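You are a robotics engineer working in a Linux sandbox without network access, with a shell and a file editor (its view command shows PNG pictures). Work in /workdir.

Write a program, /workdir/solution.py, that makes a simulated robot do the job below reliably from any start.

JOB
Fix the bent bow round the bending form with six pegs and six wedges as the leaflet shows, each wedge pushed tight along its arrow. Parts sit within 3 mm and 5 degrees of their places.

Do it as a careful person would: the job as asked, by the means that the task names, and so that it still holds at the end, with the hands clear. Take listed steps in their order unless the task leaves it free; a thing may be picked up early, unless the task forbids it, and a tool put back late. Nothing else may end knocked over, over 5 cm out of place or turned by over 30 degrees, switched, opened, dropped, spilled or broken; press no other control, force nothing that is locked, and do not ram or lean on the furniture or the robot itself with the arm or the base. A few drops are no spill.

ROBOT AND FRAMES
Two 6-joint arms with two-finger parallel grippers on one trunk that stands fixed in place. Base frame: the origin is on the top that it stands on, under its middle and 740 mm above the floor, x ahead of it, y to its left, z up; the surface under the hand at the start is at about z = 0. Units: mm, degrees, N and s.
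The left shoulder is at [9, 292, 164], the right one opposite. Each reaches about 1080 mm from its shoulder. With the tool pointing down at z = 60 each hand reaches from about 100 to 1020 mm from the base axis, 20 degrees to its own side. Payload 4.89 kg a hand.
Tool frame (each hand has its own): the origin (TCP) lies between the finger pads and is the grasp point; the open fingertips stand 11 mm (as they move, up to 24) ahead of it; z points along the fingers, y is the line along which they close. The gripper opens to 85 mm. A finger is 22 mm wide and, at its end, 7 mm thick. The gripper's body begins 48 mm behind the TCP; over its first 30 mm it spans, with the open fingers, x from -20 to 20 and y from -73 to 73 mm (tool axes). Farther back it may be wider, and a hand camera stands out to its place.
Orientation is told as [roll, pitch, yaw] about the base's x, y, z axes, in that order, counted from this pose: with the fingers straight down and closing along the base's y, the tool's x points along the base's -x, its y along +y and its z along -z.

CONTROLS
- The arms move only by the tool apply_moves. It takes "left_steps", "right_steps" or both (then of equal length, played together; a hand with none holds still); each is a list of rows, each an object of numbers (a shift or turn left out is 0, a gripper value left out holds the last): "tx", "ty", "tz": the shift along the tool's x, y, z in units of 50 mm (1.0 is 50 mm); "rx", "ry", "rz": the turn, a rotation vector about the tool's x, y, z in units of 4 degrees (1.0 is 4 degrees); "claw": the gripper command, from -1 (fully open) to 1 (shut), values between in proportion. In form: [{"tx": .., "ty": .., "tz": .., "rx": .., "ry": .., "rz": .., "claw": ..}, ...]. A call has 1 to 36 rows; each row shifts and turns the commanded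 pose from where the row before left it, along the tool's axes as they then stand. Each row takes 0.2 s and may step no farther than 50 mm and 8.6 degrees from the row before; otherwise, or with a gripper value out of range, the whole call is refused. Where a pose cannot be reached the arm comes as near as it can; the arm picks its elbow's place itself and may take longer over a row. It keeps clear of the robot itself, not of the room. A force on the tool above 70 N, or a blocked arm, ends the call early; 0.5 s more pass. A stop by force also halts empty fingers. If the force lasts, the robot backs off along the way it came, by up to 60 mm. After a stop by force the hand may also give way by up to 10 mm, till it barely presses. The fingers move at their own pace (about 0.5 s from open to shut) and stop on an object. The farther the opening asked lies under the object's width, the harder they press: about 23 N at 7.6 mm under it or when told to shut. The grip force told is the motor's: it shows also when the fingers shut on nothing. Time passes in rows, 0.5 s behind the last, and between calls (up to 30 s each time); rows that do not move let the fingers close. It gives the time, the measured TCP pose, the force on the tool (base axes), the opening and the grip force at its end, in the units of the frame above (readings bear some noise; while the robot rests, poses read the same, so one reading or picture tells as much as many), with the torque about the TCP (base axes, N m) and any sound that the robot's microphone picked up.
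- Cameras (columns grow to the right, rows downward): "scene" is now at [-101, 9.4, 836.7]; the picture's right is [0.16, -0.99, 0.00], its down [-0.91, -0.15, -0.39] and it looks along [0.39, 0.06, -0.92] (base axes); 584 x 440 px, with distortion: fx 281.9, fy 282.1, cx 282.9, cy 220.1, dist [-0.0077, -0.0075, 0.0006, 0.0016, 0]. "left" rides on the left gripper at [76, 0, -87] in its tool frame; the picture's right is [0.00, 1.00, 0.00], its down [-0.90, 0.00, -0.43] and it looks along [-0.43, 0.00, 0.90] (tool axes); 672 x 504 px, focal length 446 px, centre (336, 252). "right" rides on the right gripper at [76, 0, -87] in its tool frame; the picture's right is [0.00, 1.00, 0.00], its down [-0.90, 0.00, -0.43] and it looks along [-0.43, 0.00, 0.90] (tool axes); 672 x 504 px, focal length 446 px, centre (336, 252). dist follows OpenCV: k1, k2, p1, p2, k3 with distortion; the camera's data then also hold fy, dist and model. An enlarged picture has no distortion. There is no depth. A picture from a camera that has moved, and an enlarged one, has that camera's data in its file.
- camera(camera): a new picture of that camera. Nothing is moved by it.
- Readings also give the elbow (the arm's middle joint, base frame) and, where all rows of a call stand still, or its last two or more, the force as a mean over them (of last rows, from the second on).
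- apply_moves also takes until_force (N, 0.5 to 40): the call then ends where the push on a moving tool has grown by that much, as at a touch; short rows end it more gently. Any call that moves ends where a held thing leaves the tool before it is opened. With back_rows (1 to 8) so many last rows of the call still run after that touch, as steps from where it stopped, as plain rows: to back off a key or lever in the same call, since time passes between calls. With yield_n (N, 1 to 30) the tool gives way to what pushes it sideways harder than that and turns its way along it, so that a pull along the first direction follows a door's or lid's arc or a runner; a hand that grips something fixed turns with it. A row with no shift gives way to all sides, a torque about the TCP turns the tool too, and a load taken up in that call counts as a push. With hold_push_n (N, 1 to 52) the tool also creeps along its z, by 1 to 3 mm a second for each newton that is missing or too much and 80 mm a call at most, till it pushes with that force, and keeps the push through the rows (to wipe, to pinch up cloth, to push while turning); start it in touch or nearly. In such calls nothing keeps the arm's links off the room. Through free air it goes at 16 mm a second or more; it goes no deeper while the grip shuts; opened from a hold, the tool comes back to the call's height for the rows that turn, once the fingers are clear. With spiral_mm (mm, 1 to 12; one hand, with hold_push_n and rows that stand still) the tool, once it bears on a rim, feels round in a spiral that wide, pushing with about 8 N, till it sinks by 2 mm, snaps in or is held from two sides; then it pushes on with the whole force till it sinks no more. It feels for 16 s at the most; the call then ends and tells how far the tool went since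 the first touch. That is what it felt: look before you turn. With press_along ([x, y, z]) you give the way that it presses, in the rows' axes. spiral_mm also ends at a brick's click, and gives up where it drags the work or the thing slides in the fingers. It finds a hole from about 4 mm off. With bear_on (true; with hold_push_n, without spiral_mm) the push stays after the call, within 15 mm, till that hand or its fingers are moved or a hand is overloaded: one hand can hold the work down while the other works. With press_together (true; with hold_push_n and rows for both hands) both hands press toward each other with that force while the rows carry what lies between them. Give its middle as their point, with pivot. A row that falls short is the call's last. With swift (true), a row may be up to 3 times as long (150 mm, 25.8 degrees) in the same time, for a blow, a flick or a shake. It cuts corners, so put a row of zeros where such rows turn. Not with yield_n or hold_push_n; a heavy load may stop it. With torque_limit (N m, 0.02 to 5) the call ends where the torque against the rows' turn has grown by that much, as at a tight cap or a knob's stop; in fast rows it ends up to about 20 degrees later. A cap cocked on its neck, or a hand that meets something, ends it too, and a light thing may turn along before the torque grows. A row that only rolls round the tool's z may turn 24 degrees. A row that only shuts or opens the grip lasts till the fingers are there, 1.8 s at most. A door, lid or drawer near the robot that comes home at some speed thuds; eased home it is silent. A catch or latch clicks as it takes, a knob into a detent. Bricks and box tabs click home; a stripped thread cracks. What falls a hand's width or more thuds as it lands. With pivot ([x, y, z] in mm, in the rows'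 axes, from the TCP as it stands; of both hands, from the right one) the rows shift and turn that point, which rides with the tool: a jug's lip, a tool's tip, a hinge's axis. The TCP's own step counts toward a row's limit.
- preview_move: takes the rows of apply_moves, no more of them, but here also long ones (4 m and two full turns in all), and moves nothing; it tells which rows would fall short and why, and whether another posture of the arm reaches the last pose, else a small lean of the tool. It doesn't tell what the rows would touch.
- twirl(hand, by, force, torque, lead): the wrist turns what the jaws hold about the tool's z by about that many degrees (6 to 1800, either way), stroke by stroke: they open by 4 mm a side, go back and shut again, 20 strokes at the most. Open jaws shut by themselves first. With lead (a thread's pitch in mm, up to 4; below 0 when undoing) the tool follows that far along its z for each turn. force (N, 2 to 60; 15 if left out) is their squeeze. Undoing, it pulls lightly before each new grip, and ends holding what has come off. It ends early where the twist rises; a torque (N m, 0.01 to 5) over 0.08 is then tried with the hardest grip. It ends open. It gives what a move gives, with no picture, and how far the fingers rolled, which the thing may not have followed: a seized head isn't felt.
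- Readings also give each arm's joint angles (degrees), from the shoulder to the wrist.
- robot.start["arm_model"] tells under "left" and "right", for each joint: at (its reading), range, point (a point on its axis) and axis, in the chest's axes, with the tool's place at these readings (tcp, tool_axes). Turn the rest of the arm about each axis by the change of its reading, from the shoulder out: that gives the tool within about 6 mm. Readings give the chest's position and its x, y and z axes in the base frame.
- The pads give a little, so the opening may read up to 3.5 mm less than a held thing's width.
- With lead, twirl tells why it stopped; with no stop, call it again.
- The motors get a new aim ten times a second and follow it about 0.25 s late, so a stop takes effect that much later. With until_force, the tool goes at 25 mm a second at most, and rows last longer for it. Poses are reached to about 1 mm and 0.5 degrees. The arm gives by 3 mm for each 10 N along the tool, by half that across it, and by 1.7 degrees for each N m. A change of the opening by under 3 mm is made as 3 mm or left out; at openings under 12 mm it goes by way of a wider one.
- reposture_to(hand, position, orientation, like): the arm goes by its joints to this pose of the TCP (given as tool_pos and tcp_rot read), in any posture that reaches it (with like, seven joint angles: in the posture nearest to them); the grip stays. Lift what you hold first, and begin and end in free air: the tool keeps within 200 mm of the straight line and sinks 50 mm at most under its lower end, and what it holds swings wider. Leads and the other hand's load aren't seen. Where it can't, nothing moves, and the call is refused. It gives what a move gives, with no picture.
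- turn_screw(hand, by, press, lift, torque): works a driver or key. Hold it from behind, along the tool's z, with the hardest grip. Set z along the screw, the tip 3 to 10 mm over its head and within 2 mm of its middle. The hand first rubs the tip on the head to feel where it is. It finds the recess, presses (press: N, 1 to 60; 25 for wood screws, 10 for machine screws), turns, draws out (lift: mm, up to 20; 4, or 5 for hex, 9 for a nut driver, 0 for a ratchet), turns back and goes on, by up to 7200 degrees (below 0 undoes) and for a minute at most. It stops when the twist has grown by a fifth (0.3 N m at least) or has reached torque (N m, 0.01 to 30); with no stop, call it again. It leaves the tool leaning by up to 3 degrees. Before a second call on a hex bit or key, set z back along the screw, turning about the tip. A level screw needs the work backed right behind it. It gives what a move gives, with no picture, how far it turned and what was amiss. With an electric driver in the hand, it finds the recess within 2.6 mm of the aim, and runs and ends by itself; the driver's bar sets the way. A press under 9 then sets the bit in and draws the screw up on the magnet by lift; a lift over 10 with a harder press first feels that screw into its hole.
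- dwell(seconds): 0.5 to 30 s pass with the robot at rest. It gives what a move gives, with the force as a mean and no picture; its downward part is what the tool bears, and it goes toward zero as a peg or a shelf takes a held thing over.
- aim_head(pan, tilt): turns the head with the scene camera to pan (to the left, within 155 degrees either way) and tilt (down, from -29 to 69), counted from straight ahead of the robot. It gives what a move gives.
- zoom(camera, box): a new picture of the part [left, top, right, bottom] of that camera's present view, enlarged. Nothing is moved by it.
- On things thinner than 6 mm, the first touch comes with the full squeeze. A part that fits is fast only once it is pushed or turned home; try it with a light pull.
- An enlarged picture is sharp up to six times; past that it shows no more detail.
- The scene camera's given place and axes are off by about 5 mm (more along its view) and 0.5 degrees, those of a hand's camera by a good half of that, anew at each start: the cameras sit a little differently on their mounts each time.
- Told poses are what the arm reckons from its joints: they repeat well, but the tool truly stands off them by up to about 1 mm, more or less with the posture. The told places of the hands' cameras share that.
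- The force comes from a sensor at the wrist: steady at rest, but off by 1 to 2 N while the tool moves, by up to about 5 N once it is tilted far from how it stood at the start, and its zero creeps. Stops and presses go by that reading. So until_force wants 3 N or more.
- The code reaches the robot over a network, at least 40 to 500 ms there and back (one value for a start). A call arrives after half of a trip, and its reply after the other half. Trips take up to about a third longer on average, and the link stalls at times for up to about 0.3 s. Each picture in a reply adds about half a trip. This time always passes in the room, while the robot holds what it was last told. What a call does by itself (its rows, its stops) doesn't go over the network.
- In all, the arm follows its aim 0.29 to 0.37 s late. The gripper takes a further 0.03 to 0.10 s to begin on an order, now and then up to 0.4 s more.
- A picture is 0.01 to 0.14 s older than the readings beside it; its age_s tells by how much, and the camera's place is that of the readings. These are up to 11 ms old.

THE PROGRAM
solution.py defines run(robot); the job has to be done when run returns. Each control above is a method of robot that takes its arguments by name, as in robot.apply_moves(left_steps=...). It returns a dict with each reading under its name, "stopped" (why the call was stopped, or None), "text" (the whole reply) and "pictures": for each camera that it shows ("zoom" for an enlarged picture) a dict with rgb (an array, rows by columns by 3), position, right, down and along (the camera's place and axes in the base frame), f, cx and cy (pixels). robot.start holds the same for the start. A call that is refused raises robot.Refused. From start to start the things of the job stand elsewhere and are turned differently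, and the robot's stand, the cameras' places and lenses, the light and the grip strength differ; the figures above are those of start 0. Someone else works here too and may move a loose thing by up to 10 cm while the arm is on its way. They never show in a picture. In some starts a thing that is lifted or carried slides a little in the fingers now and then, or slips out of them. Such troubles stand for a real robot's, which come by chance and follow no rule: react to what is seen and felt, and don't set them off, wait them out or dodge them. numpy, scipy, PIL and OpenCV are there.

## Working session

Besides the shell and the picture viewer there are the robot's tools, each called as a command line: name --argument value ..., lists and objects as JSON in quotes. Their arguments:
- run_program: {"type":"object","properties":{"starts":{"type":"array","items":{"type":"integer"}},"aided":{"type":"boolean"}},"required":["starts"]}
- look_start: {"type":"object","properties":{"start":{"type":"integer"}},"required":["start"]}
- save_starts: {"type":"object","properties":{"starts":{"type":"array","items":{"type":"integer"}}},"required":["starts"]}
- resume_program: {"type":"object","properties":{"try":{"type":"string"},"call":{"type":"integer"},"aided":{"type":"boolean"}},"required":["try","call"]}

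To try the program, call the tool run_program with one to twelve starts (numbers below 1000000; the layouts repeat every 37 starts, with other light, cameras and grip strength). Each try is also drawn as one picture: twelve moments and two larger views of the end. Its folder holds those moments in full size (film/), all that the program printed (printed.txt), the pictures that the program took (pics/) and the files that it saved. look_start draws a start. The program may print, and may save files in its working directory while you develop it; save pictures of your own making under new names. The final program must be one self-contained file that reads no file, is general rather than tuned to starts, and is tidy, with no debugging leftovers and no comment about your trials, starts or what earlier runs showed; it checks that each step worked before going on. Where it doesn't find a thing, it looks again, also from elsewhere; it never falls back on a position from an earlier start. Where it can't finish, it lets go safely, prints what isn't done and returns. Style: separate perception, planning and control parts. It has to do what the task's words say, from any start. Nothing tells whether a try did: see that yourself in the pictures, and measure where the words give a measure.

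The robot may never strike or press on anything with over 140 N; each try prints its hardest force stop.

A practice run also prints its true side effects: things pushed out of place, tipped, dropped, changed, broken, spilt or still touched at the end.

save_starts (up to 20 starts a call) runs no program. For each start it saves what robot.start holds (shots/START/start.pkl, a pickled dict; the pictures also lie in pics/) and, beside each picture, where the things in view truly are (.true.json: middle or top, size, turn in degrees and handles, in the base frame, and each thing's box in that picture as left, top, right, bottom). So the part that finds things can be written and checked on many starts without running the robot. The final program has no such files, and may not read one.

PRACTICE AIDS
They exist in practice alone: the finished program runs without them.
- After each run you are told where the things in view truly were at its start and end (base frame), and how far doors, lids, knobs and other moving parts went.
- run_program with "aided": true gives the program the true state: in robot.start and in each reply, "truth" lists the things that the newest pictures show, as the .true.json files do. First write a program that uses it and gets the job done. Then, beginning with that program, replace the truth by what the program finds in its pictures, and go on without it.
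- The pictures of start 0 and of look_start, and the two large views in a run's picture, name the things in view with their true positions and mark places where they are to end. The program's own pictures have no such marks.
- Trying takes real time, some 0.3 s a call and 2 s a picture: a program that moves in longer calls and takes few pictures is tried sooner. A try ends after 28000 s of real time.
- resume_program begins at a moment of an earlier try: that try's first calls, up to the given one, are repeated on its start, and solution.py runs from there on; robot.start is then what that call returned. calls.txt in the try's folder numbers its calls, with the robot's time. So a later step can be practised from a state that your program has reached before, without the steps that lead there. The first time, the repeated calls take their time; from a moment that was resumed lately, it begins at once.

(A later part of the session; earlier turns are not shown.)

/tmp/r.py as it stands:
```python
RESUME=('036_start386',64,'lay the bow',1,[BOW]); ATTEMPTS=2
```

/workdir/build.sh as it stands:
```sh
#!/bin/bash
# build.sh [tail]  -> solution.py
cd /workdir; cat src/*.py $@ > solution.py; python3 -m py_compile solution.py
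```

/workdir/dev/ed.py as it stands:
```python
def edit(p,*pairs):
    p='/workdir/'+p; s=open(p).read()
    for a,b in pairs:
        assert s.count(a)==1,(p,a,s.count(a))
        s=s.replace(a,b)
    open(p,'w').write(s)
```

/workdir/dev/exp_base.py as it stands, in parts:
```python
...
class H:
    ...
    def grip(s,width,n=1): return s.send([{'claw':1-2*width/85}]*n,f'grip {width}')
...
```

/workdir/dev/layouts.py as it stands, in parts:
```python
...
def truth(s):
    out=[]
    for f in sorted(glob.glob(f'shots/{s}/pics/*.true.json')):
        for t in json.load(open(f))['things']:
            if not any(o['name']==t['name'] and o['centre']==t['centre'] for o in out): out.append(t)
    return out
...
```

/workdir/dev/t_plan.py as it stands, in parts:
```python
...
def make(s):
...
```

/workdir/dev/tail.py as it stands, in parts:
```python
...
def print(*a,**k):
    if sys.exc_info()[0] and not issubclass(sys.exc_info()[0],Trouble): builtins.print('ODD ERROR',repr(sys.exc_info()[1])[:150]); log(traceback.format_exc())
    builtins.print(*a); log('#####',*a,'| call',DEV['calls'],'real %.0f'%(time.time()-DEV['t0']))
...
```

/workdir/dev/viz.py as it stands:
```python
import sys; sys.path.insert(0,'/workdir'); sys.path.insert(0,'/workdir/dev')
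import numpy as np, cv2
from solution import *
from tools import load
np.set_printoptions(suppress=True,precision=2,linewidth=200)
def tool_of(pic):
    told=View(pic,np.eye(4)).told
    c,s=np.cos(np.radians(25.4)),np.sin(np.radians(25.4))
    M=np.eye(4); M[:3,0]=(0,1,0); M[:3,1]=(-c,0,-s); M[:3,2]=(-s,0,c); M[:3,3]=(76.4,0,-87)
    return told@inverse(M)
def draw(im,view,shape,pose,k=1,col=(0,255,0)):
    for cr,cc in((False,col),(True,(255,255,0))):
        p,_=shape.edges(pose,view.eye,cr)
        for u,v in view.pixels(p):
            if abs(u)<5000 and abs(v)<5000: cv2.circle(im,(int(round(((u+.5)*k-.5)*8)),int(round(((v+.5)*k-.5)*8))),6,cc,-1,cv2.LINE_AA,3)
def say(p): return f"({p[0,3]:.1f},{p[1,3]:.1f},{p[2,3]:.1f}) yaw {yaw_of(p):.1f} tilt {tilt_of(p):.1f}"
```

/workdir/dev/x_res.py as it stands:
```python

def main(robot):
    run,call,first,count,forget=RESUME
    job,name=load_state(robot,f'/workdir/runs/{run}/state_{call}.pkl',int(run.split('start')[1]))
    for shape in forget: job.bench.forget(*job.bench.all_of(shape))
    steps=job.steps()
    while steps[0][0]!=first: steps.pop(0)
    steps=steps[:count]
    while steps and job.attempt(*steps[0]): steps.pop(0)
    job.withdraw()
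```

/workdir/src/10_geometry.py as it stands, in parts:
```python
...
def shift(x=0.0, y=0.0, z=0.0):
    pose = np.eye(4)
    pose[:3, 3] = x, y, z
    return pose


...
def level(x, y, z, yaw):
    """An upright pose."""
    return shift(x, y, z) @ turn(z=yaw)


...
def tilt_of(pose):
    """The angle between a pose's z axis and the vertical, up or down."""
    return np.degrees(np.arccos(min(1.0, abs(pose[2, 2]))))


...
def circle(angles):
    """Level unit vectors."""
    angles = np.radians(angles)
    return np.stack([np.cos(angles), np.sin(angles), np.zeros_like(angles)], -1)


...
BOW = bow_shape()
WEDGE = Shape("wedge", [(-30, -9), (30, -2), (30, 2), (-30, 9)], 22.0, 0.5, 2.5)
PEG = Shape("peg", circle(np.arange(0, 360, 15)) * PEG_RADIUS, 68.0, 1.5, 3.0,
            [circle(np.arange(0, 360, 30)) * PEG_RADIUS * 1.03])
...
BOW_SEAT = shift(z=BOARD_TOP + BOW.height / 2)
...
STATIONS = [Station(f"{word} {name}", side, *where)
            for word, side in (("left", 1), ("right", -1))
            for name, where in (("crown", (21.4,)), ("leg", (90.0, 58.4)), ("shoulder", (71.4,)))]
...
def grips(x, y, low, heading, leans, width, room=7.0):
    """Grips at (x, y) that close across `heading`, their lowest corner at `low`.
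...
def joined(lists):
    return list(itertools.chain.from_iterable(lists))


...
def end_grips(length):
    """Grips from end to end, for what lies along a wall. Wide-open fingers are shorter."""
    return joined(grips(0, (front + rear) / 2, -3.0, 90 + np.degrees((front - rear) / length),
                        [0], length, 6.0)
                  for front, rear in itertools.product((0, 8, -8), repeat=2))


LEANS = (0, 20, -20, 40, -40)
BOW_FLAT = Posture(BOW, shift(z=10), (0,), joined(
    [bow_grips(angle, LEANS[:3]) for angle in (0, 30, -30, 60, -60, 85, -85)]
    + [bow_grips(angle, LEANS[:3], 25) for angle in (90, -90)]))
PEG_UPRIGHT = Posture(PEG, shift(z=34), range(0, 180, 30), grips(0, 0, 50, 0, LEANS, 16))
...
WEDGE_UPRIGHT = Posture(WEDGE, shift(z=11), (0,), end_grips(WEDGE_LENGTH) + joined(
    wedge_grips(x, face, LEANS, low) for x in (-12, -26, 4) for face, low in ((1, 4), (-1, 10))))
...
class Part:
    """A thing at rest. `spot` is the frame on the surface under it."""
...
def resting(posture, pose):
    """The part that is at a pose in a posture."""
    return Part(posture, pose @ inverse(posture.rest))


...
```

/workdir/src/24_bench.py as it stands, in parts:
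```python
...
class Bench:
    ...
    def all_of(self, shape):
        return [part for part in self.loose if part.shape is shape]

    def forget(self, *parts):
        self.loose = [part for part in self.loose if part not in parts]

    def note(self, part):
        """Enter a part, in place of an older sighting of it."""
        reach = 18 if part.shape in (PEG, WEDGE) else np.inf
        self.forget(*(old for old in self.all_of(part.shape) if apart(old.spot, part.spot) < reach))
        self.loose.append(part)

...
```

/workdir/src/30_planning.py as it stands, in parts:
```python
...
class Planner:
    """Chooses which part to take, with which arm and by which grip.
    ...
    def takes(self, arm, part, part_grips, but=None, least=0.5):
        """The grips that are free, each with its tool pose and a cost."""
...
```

View /workdir/runs/041_start426/pics/000_scene.png

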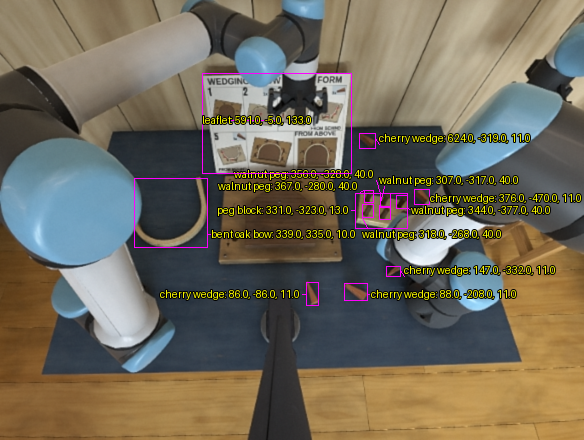

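```bash
cd /workdir && cat dev/layouts.py; cat dev/tail.py | head -90; python3 - <<'E'
import sys; sys.path.insert(0,'dev')
from layouts import truth
import numpy as np
for s in range(37):
    T=truth(s)
    d=sorted((round(min(np.hypot(t['centre'][0]-60,abs(t['centre'][1])-420),999)),t['name'][:6]) for t in T if any(k in t['name'] for k in('wedge','walnut')))
    print(s,d[:2],end='; ')
E
```

```text
from viz import *
import json,glob,pickle
def truth(s):
    out=[]
    for f in sorted(glob.glob(f'shots/{s}/pics/*.true.json')):
        for t in json.load(open(f))['things']:
            if not any(o['name']==t['name'] and o['centre']==t['centre'] for o in out): out.append(t)
    return out
if __name__=='__main__':
  for s in range(37):
    T=truth(s); st=pickle.load(open(f'shots/{s}/start.pkl','rb')); v=View(st['pictures']['scene'],np.eye(4))
    b=find_board(v,(350,0),250,np.arange(-20,21,2))
    line=f"{s:2d} B({b[0,3]:.0f},{b[1,3]:.0f}) "
    for t in T:
        if 'bow' in t['name']:
            h=t['yaw']+90; c=np.array(t['centre'][:2])+97.7*circle(np.array(h))[:2]
            line+=f"bow({t['centre'][0]:.0f},{t['centre'][1]:.0f},h{wrap(h):.0f}) r={np.hypot(c[0]-60,c[1]-420):.0f} "
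    line+='W:'+' '.join(f"({t['centre'][0]:.0f},{t['centre'][1]:.0f}){'*' if np.hypot(t['centre'][0]-60,t['centre'][1]+420)<270 else ''}{'m' if np.hypot(*t['centre'][:2])<160 else ''}" for t in T if 'wedge' in t['name'])
    print(line)

# ---------------- development hooks
import pickle,sys,time,traceback,builtins
np.set_printoptions(suppress=True,precision=2,linewidth=200)
_G=globals(); LOG=open('log.txt','w'); DEV={'calls':0,'truth':[],'n':0,'t0':time.time()}
def log(*a): builtins.print(*a,file=LOG,flush=True)
def print(*a,**k):
    if sys.exc_info()[0] and not issubclass(sys.exc_info()[0],Trouble): builtins.print('ODD ERROR',repr(sys.exc_info()[1])[:150]); log(traceback.format_exc())
    builtins.print(*a); log('#####',*a,'| call',DEV['calls'],'real %.0f'%(time.time()-DEV['t0']))
def say(p): return f"({p[0,3]:.1f},{p[1,3]:.1f},{p[2,3]:.1f}) yaw {yaw_of(p):.1f} tilt {tilt_of(p):.1f}"
def near(name,p,r=45): return [(t['centre'],t['yaw'],t['tilt']) for t in DEV['truth'] if name in t['name'] and (name=='peg block' or 'block' not in t['name']) and np.hypot(*(np.array(t['centre'][:2])-p[:2,3]))<r]
class Spy:
    def __init__(s,r): s.r=r; s.start=r.start; s.Refused=r.Refused
    def __getattr__(s,k):
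        f=getattr(s.r,k)
        def call(**o):
            DEV['calls']+=1; r=f(**o)
            if r.get('truth'): DEV['truth']=r['truth']
            who=sys._getframe(2).f_code.co_name+'<'+sys._getframe(3).f_code.co_name+'<'+sys._getframe(4).f_code.co_name
            if k=='apply_moves':
                n='left' if 'left_steps' in o else 'right'
                extra=[f'{a}={b}' for a,b in r.items() if a not in('t','text','truth','stopped','pictures','taken') and not a.startswith(('left_','right_','chest','head','stopped in','left joints','right joints'))]
                log(f" {DEV['calls']} t{r['t']} {n[0]} {who} rows {len(o[n+'_steps'])}",r[n+'_tool_pos'],r[n+'_tcp_rot'],'F',r[n+'_ft_force'],'T',r[n+'_ft_torque'],'w',r[n+'_gripper_width'],('STOP '+r['stopped'][:130]) if r['stopped'] else '',*extra)
            elif k=='preview_move':
                if 'short' in r['text']: log(f" {DEV['calls']} preview",r['text'][:40],r['text'][r['text'].find('('):][:90])
            else: log(f" {DEV['calls']} {k} {who}",o)
            return r
        return call
def snap(view,tag,*fits):
    im=np.clip(view.tone**2-4,0,255).astype(np.uint8)
    for shape,pose in fits:
        for u,v in view.pixels(shape.edges(pose,view.eye)[0]):
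            if abs(u)<5000 and abs(v)<5000: cv2.circle(im,(int(round(u*8)),int(round(v*8))),4,(0,255,0),-1,cv2.LINE_AA,3)
    cv2.imwrite(f"v{DEV['calls']:03d}_{tag}.jpg",im[...,::-1])
def hook(name,after,owner=None):
    f=getattr(owner,name) if owner else _G[name]
    def g(*a,**k):
        r=f(*a,**k); after(r,*a,**k); return r
    setattr(owner,name,g) if owner else _G.__setitem__(name,g)
def pname(p): return [k for k,v in _G.items() if v is p][0]
def _fp(r,views,bench,shape,**k):
    log('  find',shape.name,[(pname(p.posture),say(p.spot),near(shape.name,p.pose)) for p in r])
    if r:
        for i,view in enumerate(views): snap(view,shape.name[:5]+str(i),*[(shape,p.pose) for p in r])
hook('find_parts',_fp)
hook('identify',lambda r,view,shape,c,*a: log('   identify',shape.name,c.round(),r[0] and (pname(r[0].posture),say(r[0].spot)),round(r[1],2)))
def _rf(r,views,part,*a,**k):
    if sys._getframe(2).f_code.co_name not in('identify','<listcomp>','find_parts'): log('   refit',part.shape.name,say(r[0].spot),round(r[1],2),near(part.shape.name,r[0].pose,25))
    if 'least_seen' in k: snap(views[0],'hover',(part.shape,r[0].pose))
hook('refit',_rf)
def _rl(r,view,tool,shape,held,others):
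    d=inverse(PAD)@r[0]@inverse(held)@PAD
    log('  load',shape.name,'moved',place_of(d),rotation_of(d),round(r[1],2),say(tool@r[0]),near(shape.name,tool@r[0],25)); snap(view,'load',(shape,tool@r[0]))
hook('refit_load',_rl)
def _rw(r,view,board,st,*a):
    p=board@st.wedge_at(*r[0]); log('  wedge',np.array(r[0]),round(r[1],2),near('wedge',p,25)); snap(view,'wedge',(WEDGE,p),(ARROW_HEAD,board@st.arrow))
hook('read_wedge',_rw)
hook('board_at_arrow',lambda r,v,b,*a: log('  arrow',(r-b)[:2,3]))
hook('calibrate',lambda r,*a,**k: log('  CAL',place_of(r[0]),rotation_of(r[0]),say(r[1])))
hook('read_bow',lambda r,*a: log('  bow',say(r[0]),round(r[1],2)))
hook('find_table',lambda r,*a: log('  table',r))
hook('approach',lambda r,*a: log('  MOVE',pname(r.part.posture),say(r.part.spot),'take',say(r.take@FINGERS_DOWN),'target',say(r.target),'parked',r.parked,'w',round(r.grip.width)),Handler)
class _P(pickle.Pickler):
    def persistent_id(s,o):
        if isinstance(o,(Shape,Posture)): return pname(o)
        if isinstance(o,Station): return STATIONS.index(o)+1000
        if isinstance(o,Link): return 'link'
        if isinstance(o,type) and _G.get(o.__name__) is o: return o.__name__
class _U(pickle.Unpickler):
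    def persistent_load(s,k): return s.link if k=='link' else STATIONS[k-1000] if isinstance(k,int) else _G[k]
def _save(job,name):
    st=dict(job.__dict__,spent=[],just_seen=[],refuted=[]); st['head']=(job.head.mount,job.head.colour); st['busy']=job.hands.index(job.busy)
    part=lambda p:(p.posture,p.spot)
    st['hands']=[(h.mount,h.colour,h.board,h.load and tuple(h.load)) for h in job.hands]
    b=job.bench; st['bench']=b and (b.board,b.table,[part(p) for p in b.loose],{k:part(p) for k,p in b.fitted.items()})
    with open(f"state_{DEV['calls']}.pkl",'wb') as f: _P(f).dump((name,st))
def load_state(robot,path,start):
    s0=pickle.load(open(f'/workdir/shots/{start%37}/start.pkl','rb'))
    robot.start=dict(robot.start,arm_model=s0['arm_model'],pictures=s0['pictures'])
    for k,v in s0.items(): robot.start.setdefault(k,v)
    job=Job(robot); u=_U(open(path,'rb')); u.link=job.link; name,st=u.load()
    job.head.mount,job.head.colour=st.pop('head'); job.busy=job.hands[st.pop('busy')]
    for h,v in zip(job.hands,st.pop('hands')): h.mount,h.colour,h.board,h.load=*v[:3],v[3] and Load(*v[3])
    b=st.pop('bench'); job.bench=Bench(*b[:2]); job.bench.loose=[Part(*p) for p in b[2]]; job.bench.fitted={k:Part(*p) for k,p in b[3].items()}
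    job.__dict__.update(st); DEV['calls']=int(path.split('_')[-1][:-4])
    return job,name
hook('attempt',lambda r,job,name,*a: _save(job,name),Job)
_run=run
def main(robot): _run(robot)
def run(robot):
0 [(135, 'cherry'), (297, 'cherry')]; 1 [(224, 'cherry'), (254, 'cherry')]; 2 [(179, 'cherry'), (273, 'cherry')]; 3 [(290, 'cherry'), (293, 'cherry')]; 4 [(163, 'cherry'), (236, 'cherry')]; 5 [(199, 'cherry'), (202, 'cherry')]; 6 [(256, 'cherry'), (273, 'cherry')]; 7 [(247, 'cherry'), (255, 'cherry')]; 8 [(202, 'cherry'), (204, 'cherry')]; 9 [(201, 'cherry'), (231, 'cherry')]; 10 [(204, 'cherry'), (267, 'cherry')]; 11 [(203, 'cherry'), (273, 'cherry')]; 12 [(200, 'cherry'), (229, 'cherry')]; 13 [(202, 'cherry'), (270, 'cherry')]; 14 [(243, 'cherry'), (276, 'cherry')]; 15 [(231, 'cherry'), (246, 'cherry')]; 16 [(272, 'cherry'), (336, 'cherry')]; 17 [(264, 'cherry'), (272, 'cherry')]; 18 [(213, 'cherry'), (226, 'cherry')]; 19 [(214, 'cherry'), (242, 'walnut')]; 20 [(183, 'cherry'), (232, 'cherry')]; 21 [(256, 'cherry'), (298, 'cherry')]; 22 [(245, 'cherry'), (286, 'cherry')]; 23 [(146, 'cherry'), (205, 'cherry')]; 24 [(159, 'cherry'), (277, 'cherry')]; 25 [(238, 'cherry'), (300, 'cherry')]; 26 [(180, 'cherry'), (181, 'cherry')]; 27 [(228, 'cherry'), (230, 'cherry')]; 28 [(188, 'cherry'), (244, 'cherry')]; 29 [(238, 'cherry'), (307, 'cherry')]; 30 [(166, 'cherry'), (234, 'cherry')]; 31 [(196, 'cherry'), (299, 'cherry')]; 32 [(169, 'cherry'), (251, 'cherry')]; 33 [(225, 'cherry'), (237, 'cherry')]; 34 [(171, 'cherry'), (182, 'cherry')]; 35 [(214, 'cherry'), (214, 'cherry')]; 36 [(168, 'cherry'), (252, 'cherry')]; 
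```

```bash
cd /workdir && cp -r src /tmp/src_ctx9a && cat dev/viz.py | head -20 && cat > dev/t_base.py <<'E'
from t_plan import *
import multiprocessing
def build(r,ang,yaw,layout=19):
    bench,A,v=make(layout)
    bench.forget(*bench.all_of(BOW),*bench.all_of(PEG),*bench.all_of(WEDGE)); bench.fitted['bow']=resting(BOW_FLAT,bench.board@BOW_SEAT)
    for st in STATIONS: bench.fitted[st,PEG]=resting(PEG_UPRIGHT,bench.board@st.peg)
    p=A[1].base*(1,1,0)+r*circle(np.array(float(ang)))
    part=Part(WEDGE_UPRIGHT,level(*p,ang+yaw)); bench.note(part)
    return bench,A,part
def one(c):
    bench,A,part=build(*c); P=Planner(bench,A,[]); out=''
    for arm in A:
        T=sorted(P.takes(arm,part,WEDGE_UPRIGHT.shifting),key=lambda t:t[2])
        out+=f"{len(T):3d}"+(f"({tilt_of(T[0][1]):2.0f}{'e' if T[0][0].width>50 else 's'})" if T else '     ')
    return out
if __name__=='__main__':
    cv2.setNumThreads(1)
    with multiprocessing.Pool(2) as P:
        for ang in (45,90,0):
          for r in (110,124,150,180,210):
            print(ang,r,' |'.join(P.map(one,[(r,ang,y) for y in (0,40,80,120,180,260)])),flush=True)
E
export OMP_NUM_THREADS=1 OPENBLAS_NUM_THREADS=1; ./build.sh; time python3 dev/t_base.py
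```

```text
import sys; sys.path.insert(0,'/workdir'); sys.path.insert(0,'/workdir/dev')
import numpy as np, cv2
from solution import *
from tools import load
np.set_printoptions(suppress=True,precision=2,linewidth=200)
def tool_of(pic):
    told=View(pic,np.eye(4)).told
    c,s=np.cos(np.radians(25.4)),np.sin(np.radians(25.4))
    M=np.eye(4); M[:3,0]=(0,1,0); M[:3,1]=(-c,0,-s); M[:3,2]=(-s,0,c); M[:3,3]=(76.4,0,-87)
    return told@inverse(M)
def draw(im,view,shape,pose,k=1,col=(0,255,0)):
    for cr,cc in((False,col),(True,(255,255,0))):
        p,_=shape.edges(pose,view.eye,cr)
        for u,v in view.pixels(p):
            if abs(u)<5000 and abs(v)<5000: cv2.circle(im,(int(round(((u+.5)*k-.5)*8)),int(round(((v+.5)*k-.5)*8))),6,cc,-1,cv2.LINE_AA,3)
def say(p): return f"({p[0,3]:.1f},{p[1,3]:.1f},{p[2,3]:.1f}) yaw {yaw_of(p):.1f} tilt {tilt_of(p):.1f}"
45 110  12(20s)  6(40s) |  7(40s)  5(40s) |  0       0      |  9(20s)  0      | 20(20s) 12(20s) |  2(40s)  0     
45 124  18(20s)  9(40s) | 13(20s)  9(40s) |  2(40s)  0      | 17(20s)  0      | 24( 0s) 16(20s) |  6(40s)  2(40s)
45 150  30( 0s) 16(20s) | 41( 0s) 11(40s) | 51(20s)  2(40s) | 43( 0s)  3(40s) | 35( 0s) 20(20s) | 47( 0s)  4(40s)
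45 180  51( 0s) 22(20s) | 56( 0s) 18(20s) | 50( 0s)  4(40s) | 67( 0s)  9(20s) | 55( 0s) 23(20s) | 52( 0s) 10(40s)
45 210  57( 0s) 23(20s) | 60( 0s) 18(20s) | 51( 0s) 14(20s) | 75( 0s) 14(20s) | 57( 0s) 20(20s) | 53( 0s) 20(20s)
90 110   9(20s)  6(40s) |  4(40s)  5(40s) |  0       0      | 13(20s)  0      | 15(20s) 12(20s) |  2(40s)  0     
90 124  13(20s)  9(40s) |  5(20s)  9(40s) |  2(40s)  0      | 21(20s)  0      | 17( 0s) 16(20s) |  8(40s)  2(40s)
90 150  23( 0s) 16(20s) | 30( 0s) 12(40s) | 65(20s)  2(40s) | 46( 0s)  3(40s) | 27( 0s) 21(20s) | 55( 0s)  4(40s)
90 180  41( 0s) 22(20s) | 44( 0s) 18(20s) | 74( 0s)  4(40s) | 67( 0s)  9(20s) | 44( 0s) 23(20s) | 72( 0s) 10(40s)
90 210  46( 0s) 22(20s) | 54( 0s) 18(20s) | 71( 0s) 16(20s) | 74( 0s) 14(20s) | 45( 0s) 19(20s) | 69( 0s) 21(20s)
0 110   6(20s)  6(40s) |  5(40s)  3(40s) |  0       0      |  0       0      | 11(20s) 12(20s) |  2(40s)  0     
0 124  10(20s)  9(40s) | 10(20s)  6(40s) |  2(40s)  0      |  0       0      | 14( 0s) 16(20s) |  8(40s)  2(40s)
0 150  13( 0s) 16(20s) | 20( 0s)  9(40s) | 35(20s)  2(40s) | 11( 0e)  3(40s) | 14( 0s) 21(20s) | 40( 0s)  4(40s)
0 180  30( 0s) 22(20s) | 27( 0s) 17(20s) | 36( 0s)  2(40s) | 32( 0s)  9(20s) | 35( 0s) 16(20s) | 31( 0s)  4(40s)
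0 210  36( 0s) 20(20s) | 28( 0s) 18(20s) | 29( 0s) 13(20s) | 34( 0s) 17(20s) | 26( 0s)  4(20s) | 22( 0s) 13(20s)
real	0m58.012s
user	1m45.085s
sys	0m1.503s
```

```bash
cd /workdir && python3 - <<'E'
import sys; sys.path.insert(0,'/workdir/dev')
from ed import edit
edit('src/10_geometry.py',
('''    """Grips from end to end, for what lies along a wall. Wide-open fingers are shorter."""
    return joined(grips(0, (front + rear) / 2, -3.0, 90 + np.degrees((front - rear) / length),
                        [0], length, 6.0)
                  for front, rear in itertools.product((0, 8, -8), repeat=2))
''','''    """Grips from end to end, for what lies along a wall. Wide-open fingers are shorter."""
    upright = joined(grips(0, (front + rear) / 2, 2, 90 + np.degrees((front - rear) / length),
                           [0], length, 6)
                     for front, rear in itertools.product((0, 8, -8), repeat=2))
    leaned = grips(0, 0, 2, 90, (25, -25, 45, -45), length, 6)
    return [grip._replace(pose=grip.pose @ shift(z=5)) for grip in upright + leaned]
'''))
E
export OMP_NUM_THREADS=1 OPENBLAS_NUM_THREADS=1; ./build.sh; sed -i 's/for ang in (45,90,0)/for ang in (45,)/; s/(110,124,150,180,210)/(95,110,124,150,180)/; s/(0,40,80,120,180,260)/(0,40,60,80,100,120,140,260,290)/' dev/t_base.py; time python3 dev/t_base.py
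```

```text
45 95   6(40s)  2(40s) |  1(40s)  1(40s) |  0       0      |  3(45e)  1(45e) |  3(45e)  1(45e) |  2(40s)  1(40s) |  7(20s)  2(40s) |  3(45e)  1(45e) |  2(45e)  1(45e)
45 110  12(20s)  6(40s) |  7(40s)  5(40s) |  3(40s)  2(40s) |  3(25e)  2(45e) |  3(25e)  2(45e) | 12(20s)  2(45e) | 13(20s)  4(40s) |  5(25e)  2(45e) |  3(25e)  2(45e)
45 124  18(20s)  9(40s) | 15(20s)  9(40s) |  8(20s)  7(40s) |  5(25e)  2(45e) |  5(25e)  2(45e) | 20(20s)  2(45e) | 22( 0s)  9(40s) |  9(25e)  4(40s) |  7(40s)  2(45e)
45 150  36( 0s) 16(20s) | 44( 0s) 12(40s) | 33( 0s) 11(40s) | 54(20s)  4(40s) | 49( 0s)  4(25e) | 46( 0s)  6(40s) | 43( 0s)  9(20s) | 50( 0s)  6(40s) | 37( 0s)  3(25e)
45 180  55( 0s) 22(20s) | 59( 0s) 19(20s) | 53( 0s) 15(20s) | 53( 0s)  7(40s) | 68( 0s)  6(20s) | 70( 0s) 12(20s) | 62( 0s) 13(20s) | 55( 0s) 13(40s) | 75( 0s)  5(40s)
real	0m24.778s
user	0m45.529s
sys	0m0.759s
```

```bash
cd /workdir && grep -n '#####' runs/040_start389/log.txt | cut -c1-110 | sed -n 12,18p; echo "RESUME=('040_start389',404,'drive the right shoulder wedge',1,[])" > /tmp/r.py; ./build.sh dev/tail.py dev/x_res.py /tmp/r.py
```

```text
427:##### done: check the left wedges | call 306
489:##### done: drive the right crown wedge | call 355
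555:##### done: drive the right leg wedge | call 404
567:##### drive the right shoulder wedge: no wedge can be reached | call 413 real 546
616:##### drive the right shoulder wedge: no wedge can be reached | call 444 real 580
665:##### drive the right shoulder wedge: no wedge can be reached | call 475 real 618
715:##### drive the right shoulder wedge: no wedge can be reached | call 506 real 651
```

resume_program --try "040_start389" --call 404

```text
start 389: the program ran to its end; ended at 837 s after 51 calls; force stops 0; side effects: none; picture: runs/042_start389/film.png
truly, at the start (base frame, mm): bent oak bow middle [339.0, 335.0, 10.0], turned 106.0 degrees; walnut peg middle [318.0, -268.0, 40.0], turned -103.0 degrees; walnut peg middle [307.0, -317.0, 40.0], turned -103.0 degrees; cherry wedge middle [88.0, -208.0, 11.0], turned 54.0 degrees; walnut peg middle [296.0, -366.0, 40.0], turned -103.0 degrees; cherry wedge middle [376.0, -470.0, 11.0], turned -148.0 degrees; walnut peg middle [367.0, -280.0, 40.0], turned -103.0 degrees; walnut peg middle [356.0, -328.0, 40.0], turned -103.0 degrees; cherry wedge middle [86.0, -86.0, 11.0], turned 18.0 degrees; walnut peg middle [344.0, -377.0, 40.0], turned -103.0 degrees; cherry wedge middle [624.0, -319.0, 11.0], turned 43.0 degrees; leaflet middle [591.0, -5.0, 133.0], turned -90.0 degrees; peg block middle [331.0, -323.0, 13.0], turned -103.0 degrees
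truly, at the end (base frame, mm): bent oak bow middle [311.0, -5.0, 40.0], turned -90.0 degrees; walnut peg middle [426.0, -53.0, 39.0], turned -88.0 degrees; cherry wedge middle [414.0, -47.0, 41.0], turned -118.0 degrees; walnut peg middle [344.0, 121.0, 39.0], turned -93.0 degrees; cherry wedge middle [342.0, 108.0, 41.0], turned 169.0 degrees; walnut peg middle [426.0, 44.0, 39.0], turned -93.0 degrees; cherry wedge middle [414.0, 37.0, 41.0], turned 119.0 degrees; walnut peg middle [344.0, -131.0, 39.0], turned -88.0 degrees; cherry wedge middle [341.0, -118.0, 41.0], turned -168.0 degrees; walnut peg middle [244.0, -138.0, 39.0], turned -79.0 degrees; cherry wedge middle [244.0, -124.0, 41.0], turned 173.0 degrees; walnut peg middle [244.0, 128.0, 39.0], turned -104.0 degrees; cherry wedge middle [246.0, 115.0, 41.0], turned -173.0 degrees
done: drive the right shoulder wedge
```

```bash
cd /workdir && cut -c1-215 runs/042_start389/log.txt | head -48
```

```text
 406 t747.2 l _trace<follow<travel rows 36 [-6.9, 807.4, 150.3] [0.1, 0.1, 95.6] F [-0.4, -0.3, 0.1] T [0.04, -0.05, 0.0] w 0.0 
 407 t750.7 l _trace<follow<travel rows 14 [-230.9, 665.5, 339.7] [-0.1, 0.0, 119.9] F [-0.1, 0.1, -0.4] T [-0.03, 0.0, -0.01] w 0.0 
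 409 t759.3 r _trace<follow<travel rows 36 [360.9, -313.4, 91.8] [-15.4, 37.0, 10.7] F [-0.3, 0.9, 0.6] T [0.02, -0.02, 0.08] w 71.6 
 410 t762.0 r _trace<follow<travel rows 10 [186.6, -305.7, 91.6] [0.1, 44.5, 34.9] F [-0.8, 1.2, 0.4] T [-0.02, -0.04, 0.15] w 71.6 
  MOVE WEDGE_UPRIGHT (147.4,-332.9,-0.0) yaw 125.1 tilt 0.0 take (153.8,-328.4,23.2) yaw 35.1 tilt 45.0 target (301.7,-4.8,65.0) yaw 120.1 tilt 0.0 parked True w 60
 411 camera confirm<fetch<place_wedge {'camera': 'right'}
   refit wedge (146.4,-331.6,0.0) yaw 124.7 tilt 0.0 0.86 []
   identify wedge [ 147. -333.   -0.] ('WEDGE_UPRIGHT', '(146.4,-331.6,0.0) yaw 124.7 tilt 0.0') 0.87
 412 t767.1 r _trace<follow<move rows 19 [152.8, -327.7, 23.4] [-0.1, 45.2, 34.8] F [-0.9, 1.6, 0.6] T [-0.05, -0.07, 0.2] w 71.6 
 413 t769.0 r set_opening<pick<fetch rows 2 [152.8, -327.7, 23.5] [-0.1, 45.2, 34.8] F [-1.0, 1.4, 1.1] T [0.0, -0.08, 0.2] w 60.1 
 414 t771.5 r _trace<follow<move rows 9 [184.5, -305.6, 92.0] [-0.1, 45.2, 34.8] F [-1.2, 1.4, 0.1] T [-0.05, -0.06, 0.18] w 60.1 
 416 t775.2 r _trace<follow<travel rows 14 [343.5, 18.4, 146.6] [-0.3, 45.2, 29.8] F [-0.8, 1.2, 0.5] T [-0.02, -0.1, 0.15] w 60.1 
 417 camera park<fetch<place_wedge {'camera': 'right'}
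  load wedge moved [ 0.31 -0.16  1.77] [0.03 5.31 0.39] 0.87 (335.5,14.1,132.7) yaw 119.6 tilt 5.3 []
 418 t777.7 r _trace<follow<move rows 6 [308.5, -1.4, 105.7] [0.6, 39.8, 30.9] F [-1.0, 1.1, 0.6] T [-0.01, -0.12, 0.13] w 60.1 
 419 t780.2 r _trace<follow<move rows 10 [308.7, -1.2, 78.9] [0.6, 39.8, 30.9] F [-1.0, 0.9, 0.2] T [-0.02, -0.08, 0.12] w 60.1 STOP stopped in row 10 (right hand): the force on the tool changed by as much as was as
 420 t781.5 r set_opening<release<park rows 2 [308.7, -1.2, 79.0] [0.6, 39.8, 30.9] F [-0.9, 1.0, 0.5] T [-0.03, -0.08, 0.13] w 71.9 
 421 t784.0 r _trace<follow<move rows 9 [339.7, 16.1, 151.5] [0.6, 39.8, 30.9] F [-1.2, 1.1, 0.3] T [-0.03, -0.08, 0.15] w 71.9 
 423 t788.4 r _trace<follow<travel rows 17 [315.5, -29.6, 169.9] [-0.1, 0.1, -53.0] F [0.0, 0.4, 0.1] T [-0.04, -0.01, 0.01] w 32.0 
  MOVE WEDGE_UPRIGHT (301.7,-4.8,54.0) yaw 120.1 tilt 0.0 take (316.2,-29.9,85.0) yaw -53.2 tilt 0.0 target (367.6,-120.1,41.0) yaw 174.1 tilt 0.0 parked False w 18
 424 camera confirm<fetch<place_wedge {'camera': 'right'}
   refit wedge (303.7,-4.1,54.0) yaw 120.7 tilt 0.0 0.94 []
   identify wedge [302.  -5.  54.] ('WEDGE_UPRIGHT', '(303.7,-4.1,54.0) yaw 120.7 tilt 0.0') 0.93
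 425 t793.3 r _trace<follow<move rows 18 [318.2, -29.5, 85.3] [-0.1, 0.1, -53.0] F [-0.2, -0.2, 1.1] T [0.05, -0.03, 0.02] w 32.0 
 426 t794.6 r set_opening<pick<fetch rows 2 [318.2, -29.5, 85.2] [-0.1, 0.1, -53.0] F [-0.3, 0.0, 1.0] T [0.01, -0.05, 0.01] w 18.5 
 427 t797.1 r _trace<follow<move rows 9 [317.9, -29.5, 170.3] [-0.1, 0.1, -53.0] F [-0.5, 0.3, 0.5] T [-0.01, -0.08, -0.02] w 18.5 
 429 t799.5 r _trace<follow<travel rows 8 [397.1, -123.4, 121.3] [-0.2, -0.1, 0.5] F [-0.6, 0.2, 1.0] T [-0.02, -0.06, 0.0] w 18.5 
 430 camera place_wedge<drive_wedge<attempt {'camera': 'right'}
  arrow [-0.64  0.11]
  load wedge moved [-0.01  0.04 -0.06] [ 0.02  0.01 -0.26] 0.71 (368.1,-120.1,101.1) yaw 174.4 tilt 0.2 []
 431 t801.8 r _trace<follow<move rows 4 [396.7, -122.5, 87.0] [-0.2, 0.0, 0.4] F [-0.6, 0.0, 0.5] T [0.0, -0.09, 0.01] w 18.5 
 432 t804.2 r _trace<follow<move rows 9 [396.1, -122.3, 61.0] [-0.2, -0.1, -0.1] F [-0.1, 0.2, 1.4] T [0.02, -0.06, 0.01] w 18.5 STOP stopped in row 9 (right hand): the force on the tool changed by as much as was as
 433 t805.5 r set_opening<release<place_wedge rows 2 [396.1, -122.3, 60.9] [-0.2, -0.1, -0.1] F [-0.1, 0.2, 1.0] T [-0.02, -0.02, 0.0] w 23.1 
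 434 t807.0 r _trace<follow<move rows 4 [395.9, -122.5, 107.3] [-0.2, -0.1, -0.1] F [-0.6, 0.1, 0.5] T [-0.01, -0.08, -0.01] w 23.1 
 436 t808.2 r _trace<follow<travel rows 2 [418.4, -130.2, 106.9] [-0.2, 0.1, -6.0] F [-1.1, 0.8, 1.1] T [-0.11, -0.14, -0.01] w 0.0 
 437 camera measure_wedge<sight_wedge<drive_wedge {'camera': 'right'}
  arrow [-0.62 -0.05]
  wedge [ 0.7   1.36 17.89] 0.83 []
 438 t809.8 r _trace<follow<move rows 2 [411.6, -128.5, 92.3] [-0.2, 0.1, -6.0] F [0.2, 0.2, 0.9] T [-0.01, 0.01, 0.0] w 0.0 
 439 t812.1 r _trace<follow<move rows 8 [411.3, -129.0, 58.6] [0.3, 0.1, -6.0] F [-0.8, 0.4, 0.9] T [-0.01, -0.14, -0.02] w 0.0 
 440 t815.9 r _trace<follow<move rows 15 [385.4, -110.0, 58.5] [-0.2, -0.3, 14.0] F [0.1, 0.0, 0.6] T [0.03, 0.0, -0.02] w 0.0 
 441 camera measure_wedge<push_wedge<drive_wedge {'camera': 'right'}
  arrow [-0.65 -0.08]
  wedge [24.04 -2.02  5.71] 0.79 []
 442 t817.8 r _trace<follow<move rows 4 [382.1, -110.2, 58.1] [-0.2, -0.3, 14.0] F [0.4, -0.1, 0.6] T [0.05, 0.06, -0.03] w 0.0 
 443 camera measure_wedge<push_wedge<drive_wedge {'camera': 'right'}
  arrow [-0.59 -0.11]
  wedge [27.05 -2.2   4.26] 0.79 []
```

View /workdir/runs/042_start389/film.png

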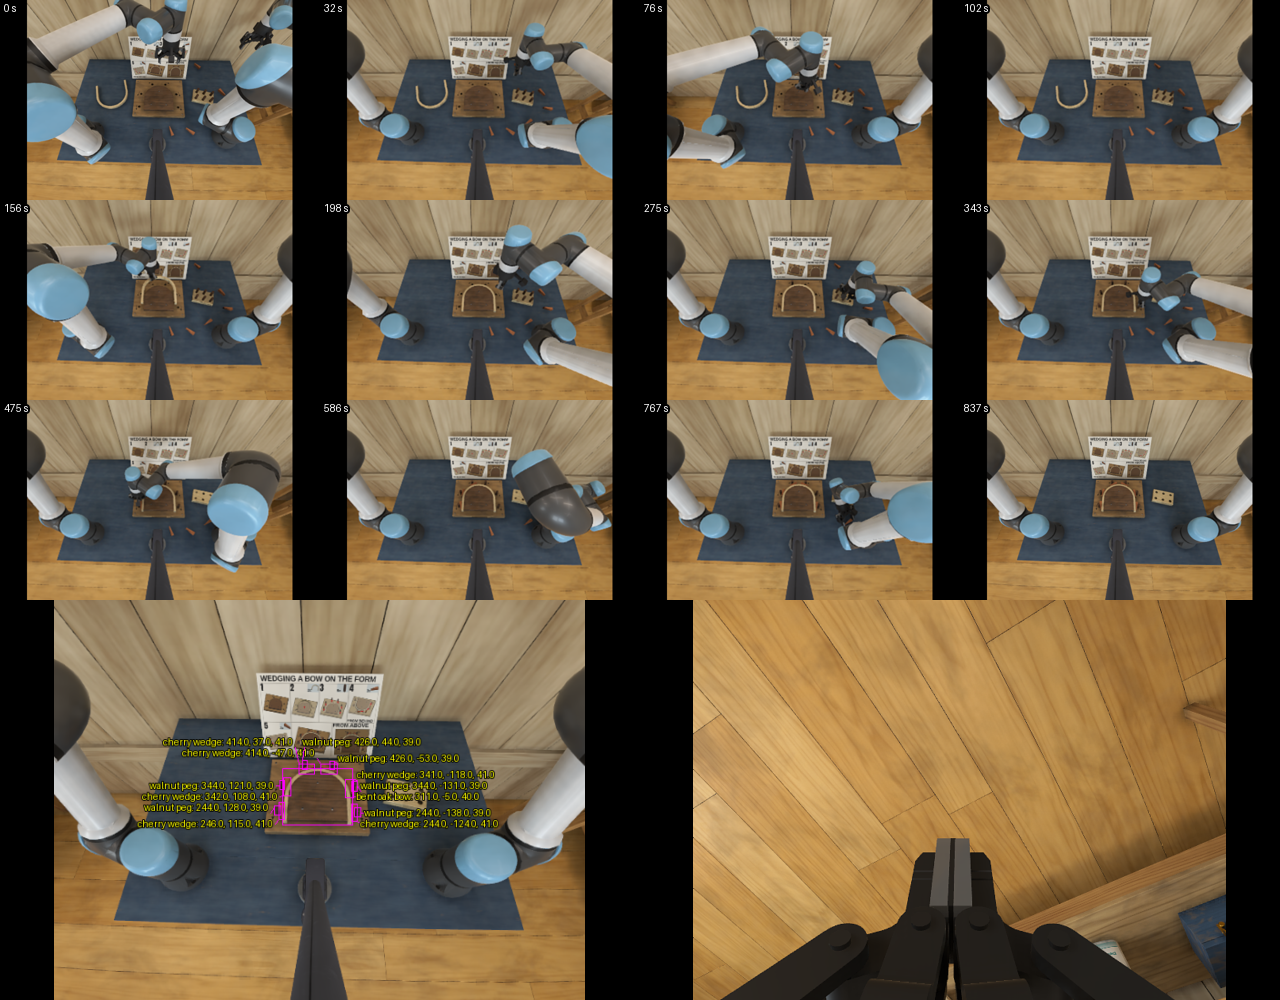

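```bash
cd /workdir && export OMP_NUM_THREADS=1 OPENBLAS_NUM_THREADS=1; ./build.sh; awk 'length>100' solution.py; nproc; time python3 dev/t_drop.py 180; cat dev/t_survey.py dev/t_fall.py
```

```text
1
70 WEDGE_ON_SIDE k2 [  46. -265.    0.] rel [-294. -326.] yaw 124 tilt 0 xxxxxxLr0>Rr40>Rr45>R 50s
bad 0 of 180
from fdata import *
from fdata import _U
import sys,multiprocessing,re
class U(_U):
    def persistent_load(s,k): return None if k=='link' else super().persistent_load(k)
def one(run):
    f=min(glob.glob(run+'/state_*.pkl'),key=lambda f:int(re.findall(r'\d+',f)[-1]),default=None)
    if not f: return None
    name,st=U(open(f,'rb')).load()
    if name!='find the parts': return None
    mount,colour=st['head']; b=st['bench']; ref=[Part(*p) for p in b[2]]
    Z=sorted(glob.glob(run+'/pics/*zoom.png')); Z=Z[:21] if len(Z)>=21 else Z
    V=[View(load(z),mount).balance(colour) for z in Z[-10:]]
    bench=Bench(*b[:2]); out=[]
    for shape,v in zip((LEAFLET,BLOCK,BOW),V[1:4]):
        w=find_parts([V[0]],bench,shape,doubt=0.15); c=find_parts([v],bench,shape)
        if not w: out.append('whole misses '+shape.name)
        for p in c:
            if shape is BLOCK: bench.loose+=pegs_in([v],bench,p)
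            bench.note(p)
    for v in V[4:]:
        for p in find_parts([v],bench,WEDGE): bench.note(p)
    for p in ref:
        d=min([np.linalg.norm(p.centre-q.centre) for q in bench.all_of(p.shape)],default=999)
        if d>2: out.append(f'ref {p.shape.name} {p.centre.round()} d {d:.0f}')
    for q in bench.loose:
        if min([np.linalg.norm(p.centre-q.centre) for p in ref if p.shape is q.shape],default=999)>2: out.append(f'new {q.shape.name} {q.centre.round()}')
    return f"{run} nz {len(Z)} W{len(bench.all_of(WEDGE))} P{len(bench.all_of(PEG))} {out}"
if __name__=='__main__':
    cv2.setNumThreads(1)
    with multiprocessing.Pool(2) as P:
        for l in P.imap(one,sorted(sum((glob.glob(a) for a in sys.argv[1:]),[]))):
            if l: print(l,flush=True)
from fdata import *
import sys,time,multiprocessing
def pn(p): return [k for k,v in vars(viz).items() if v is p][0]
def one(i):
    f=FILES[i]; shape,t,views,bench,tr=case(f); t0=time.time()
    if shape is PEG:
        for b in find_parts(views,bench,BLOCK):
            pg=pegs_in(views,bench,b); bench.note(b); bench.forget(*filter(in_block,bench.loose)); bench.loose+=pg
    found=find_parts(views,bench,shape)+[p for p in bench.loose if in_block(p) and shape is PEG and share_shown(views,p)>0.7]
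    err=lambda p,q: np.linalg.norm(carry(p.pose,(9.5,0,0) if shape is BOW else (0,0,0))-q['centre'])
    hit=min(found,key=lambda p:err(p,t),default=None); ok=hit is not None and err(hit,t)<6
    ghosts=[(pn(p.posture),say(p.spot),round(min(err(p,q) for q in tr))) for p in found if min(err(p,q) for q in tr)>6]
    odd=ok and (tilt_of(hit.spot)>0.5 or t['tilt'] not in (0,90,180) or err(hit,t)>3.5)
    ims=[]
    if not ok or ghosts or odd:
        for v in views:
            im=rgb(v)
            for p in found: draw(im,v,shape,p.pose)
            ims.append(im)
        cv2.imwrite(f'/tmp/f{i}.png',np.hstack(ims))
    return (f"{i} {shape.name} {t['centre']} {t['tilt']} "+(f"{pn(hit.posture)} err {err(hit,t):.1f} tilt {tilt_of(hit.spot):.0f}" if ok else 'MISSED')+f" {ghosts} {time.time()-t0:.0f}s" if not ok or ghosts or odd else None),time.time()-t0
if __name__=='__main__':
    cv2.setNumThreads(1)
    with multiprocessing.Pool(2) as P:
        R=[]
        for line,dt in P.imap(one,list(map(int,sys.argv[1:])) or range(len(FILES))):
            R.append(dt)
            if line: print(line,flush=True)
    print(len(R),'mean time',np.mean(R).round(1),'max',np.max(R).round(1))
real	1m52.602s
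user	3m35.501s
sys	0m1.548s
```

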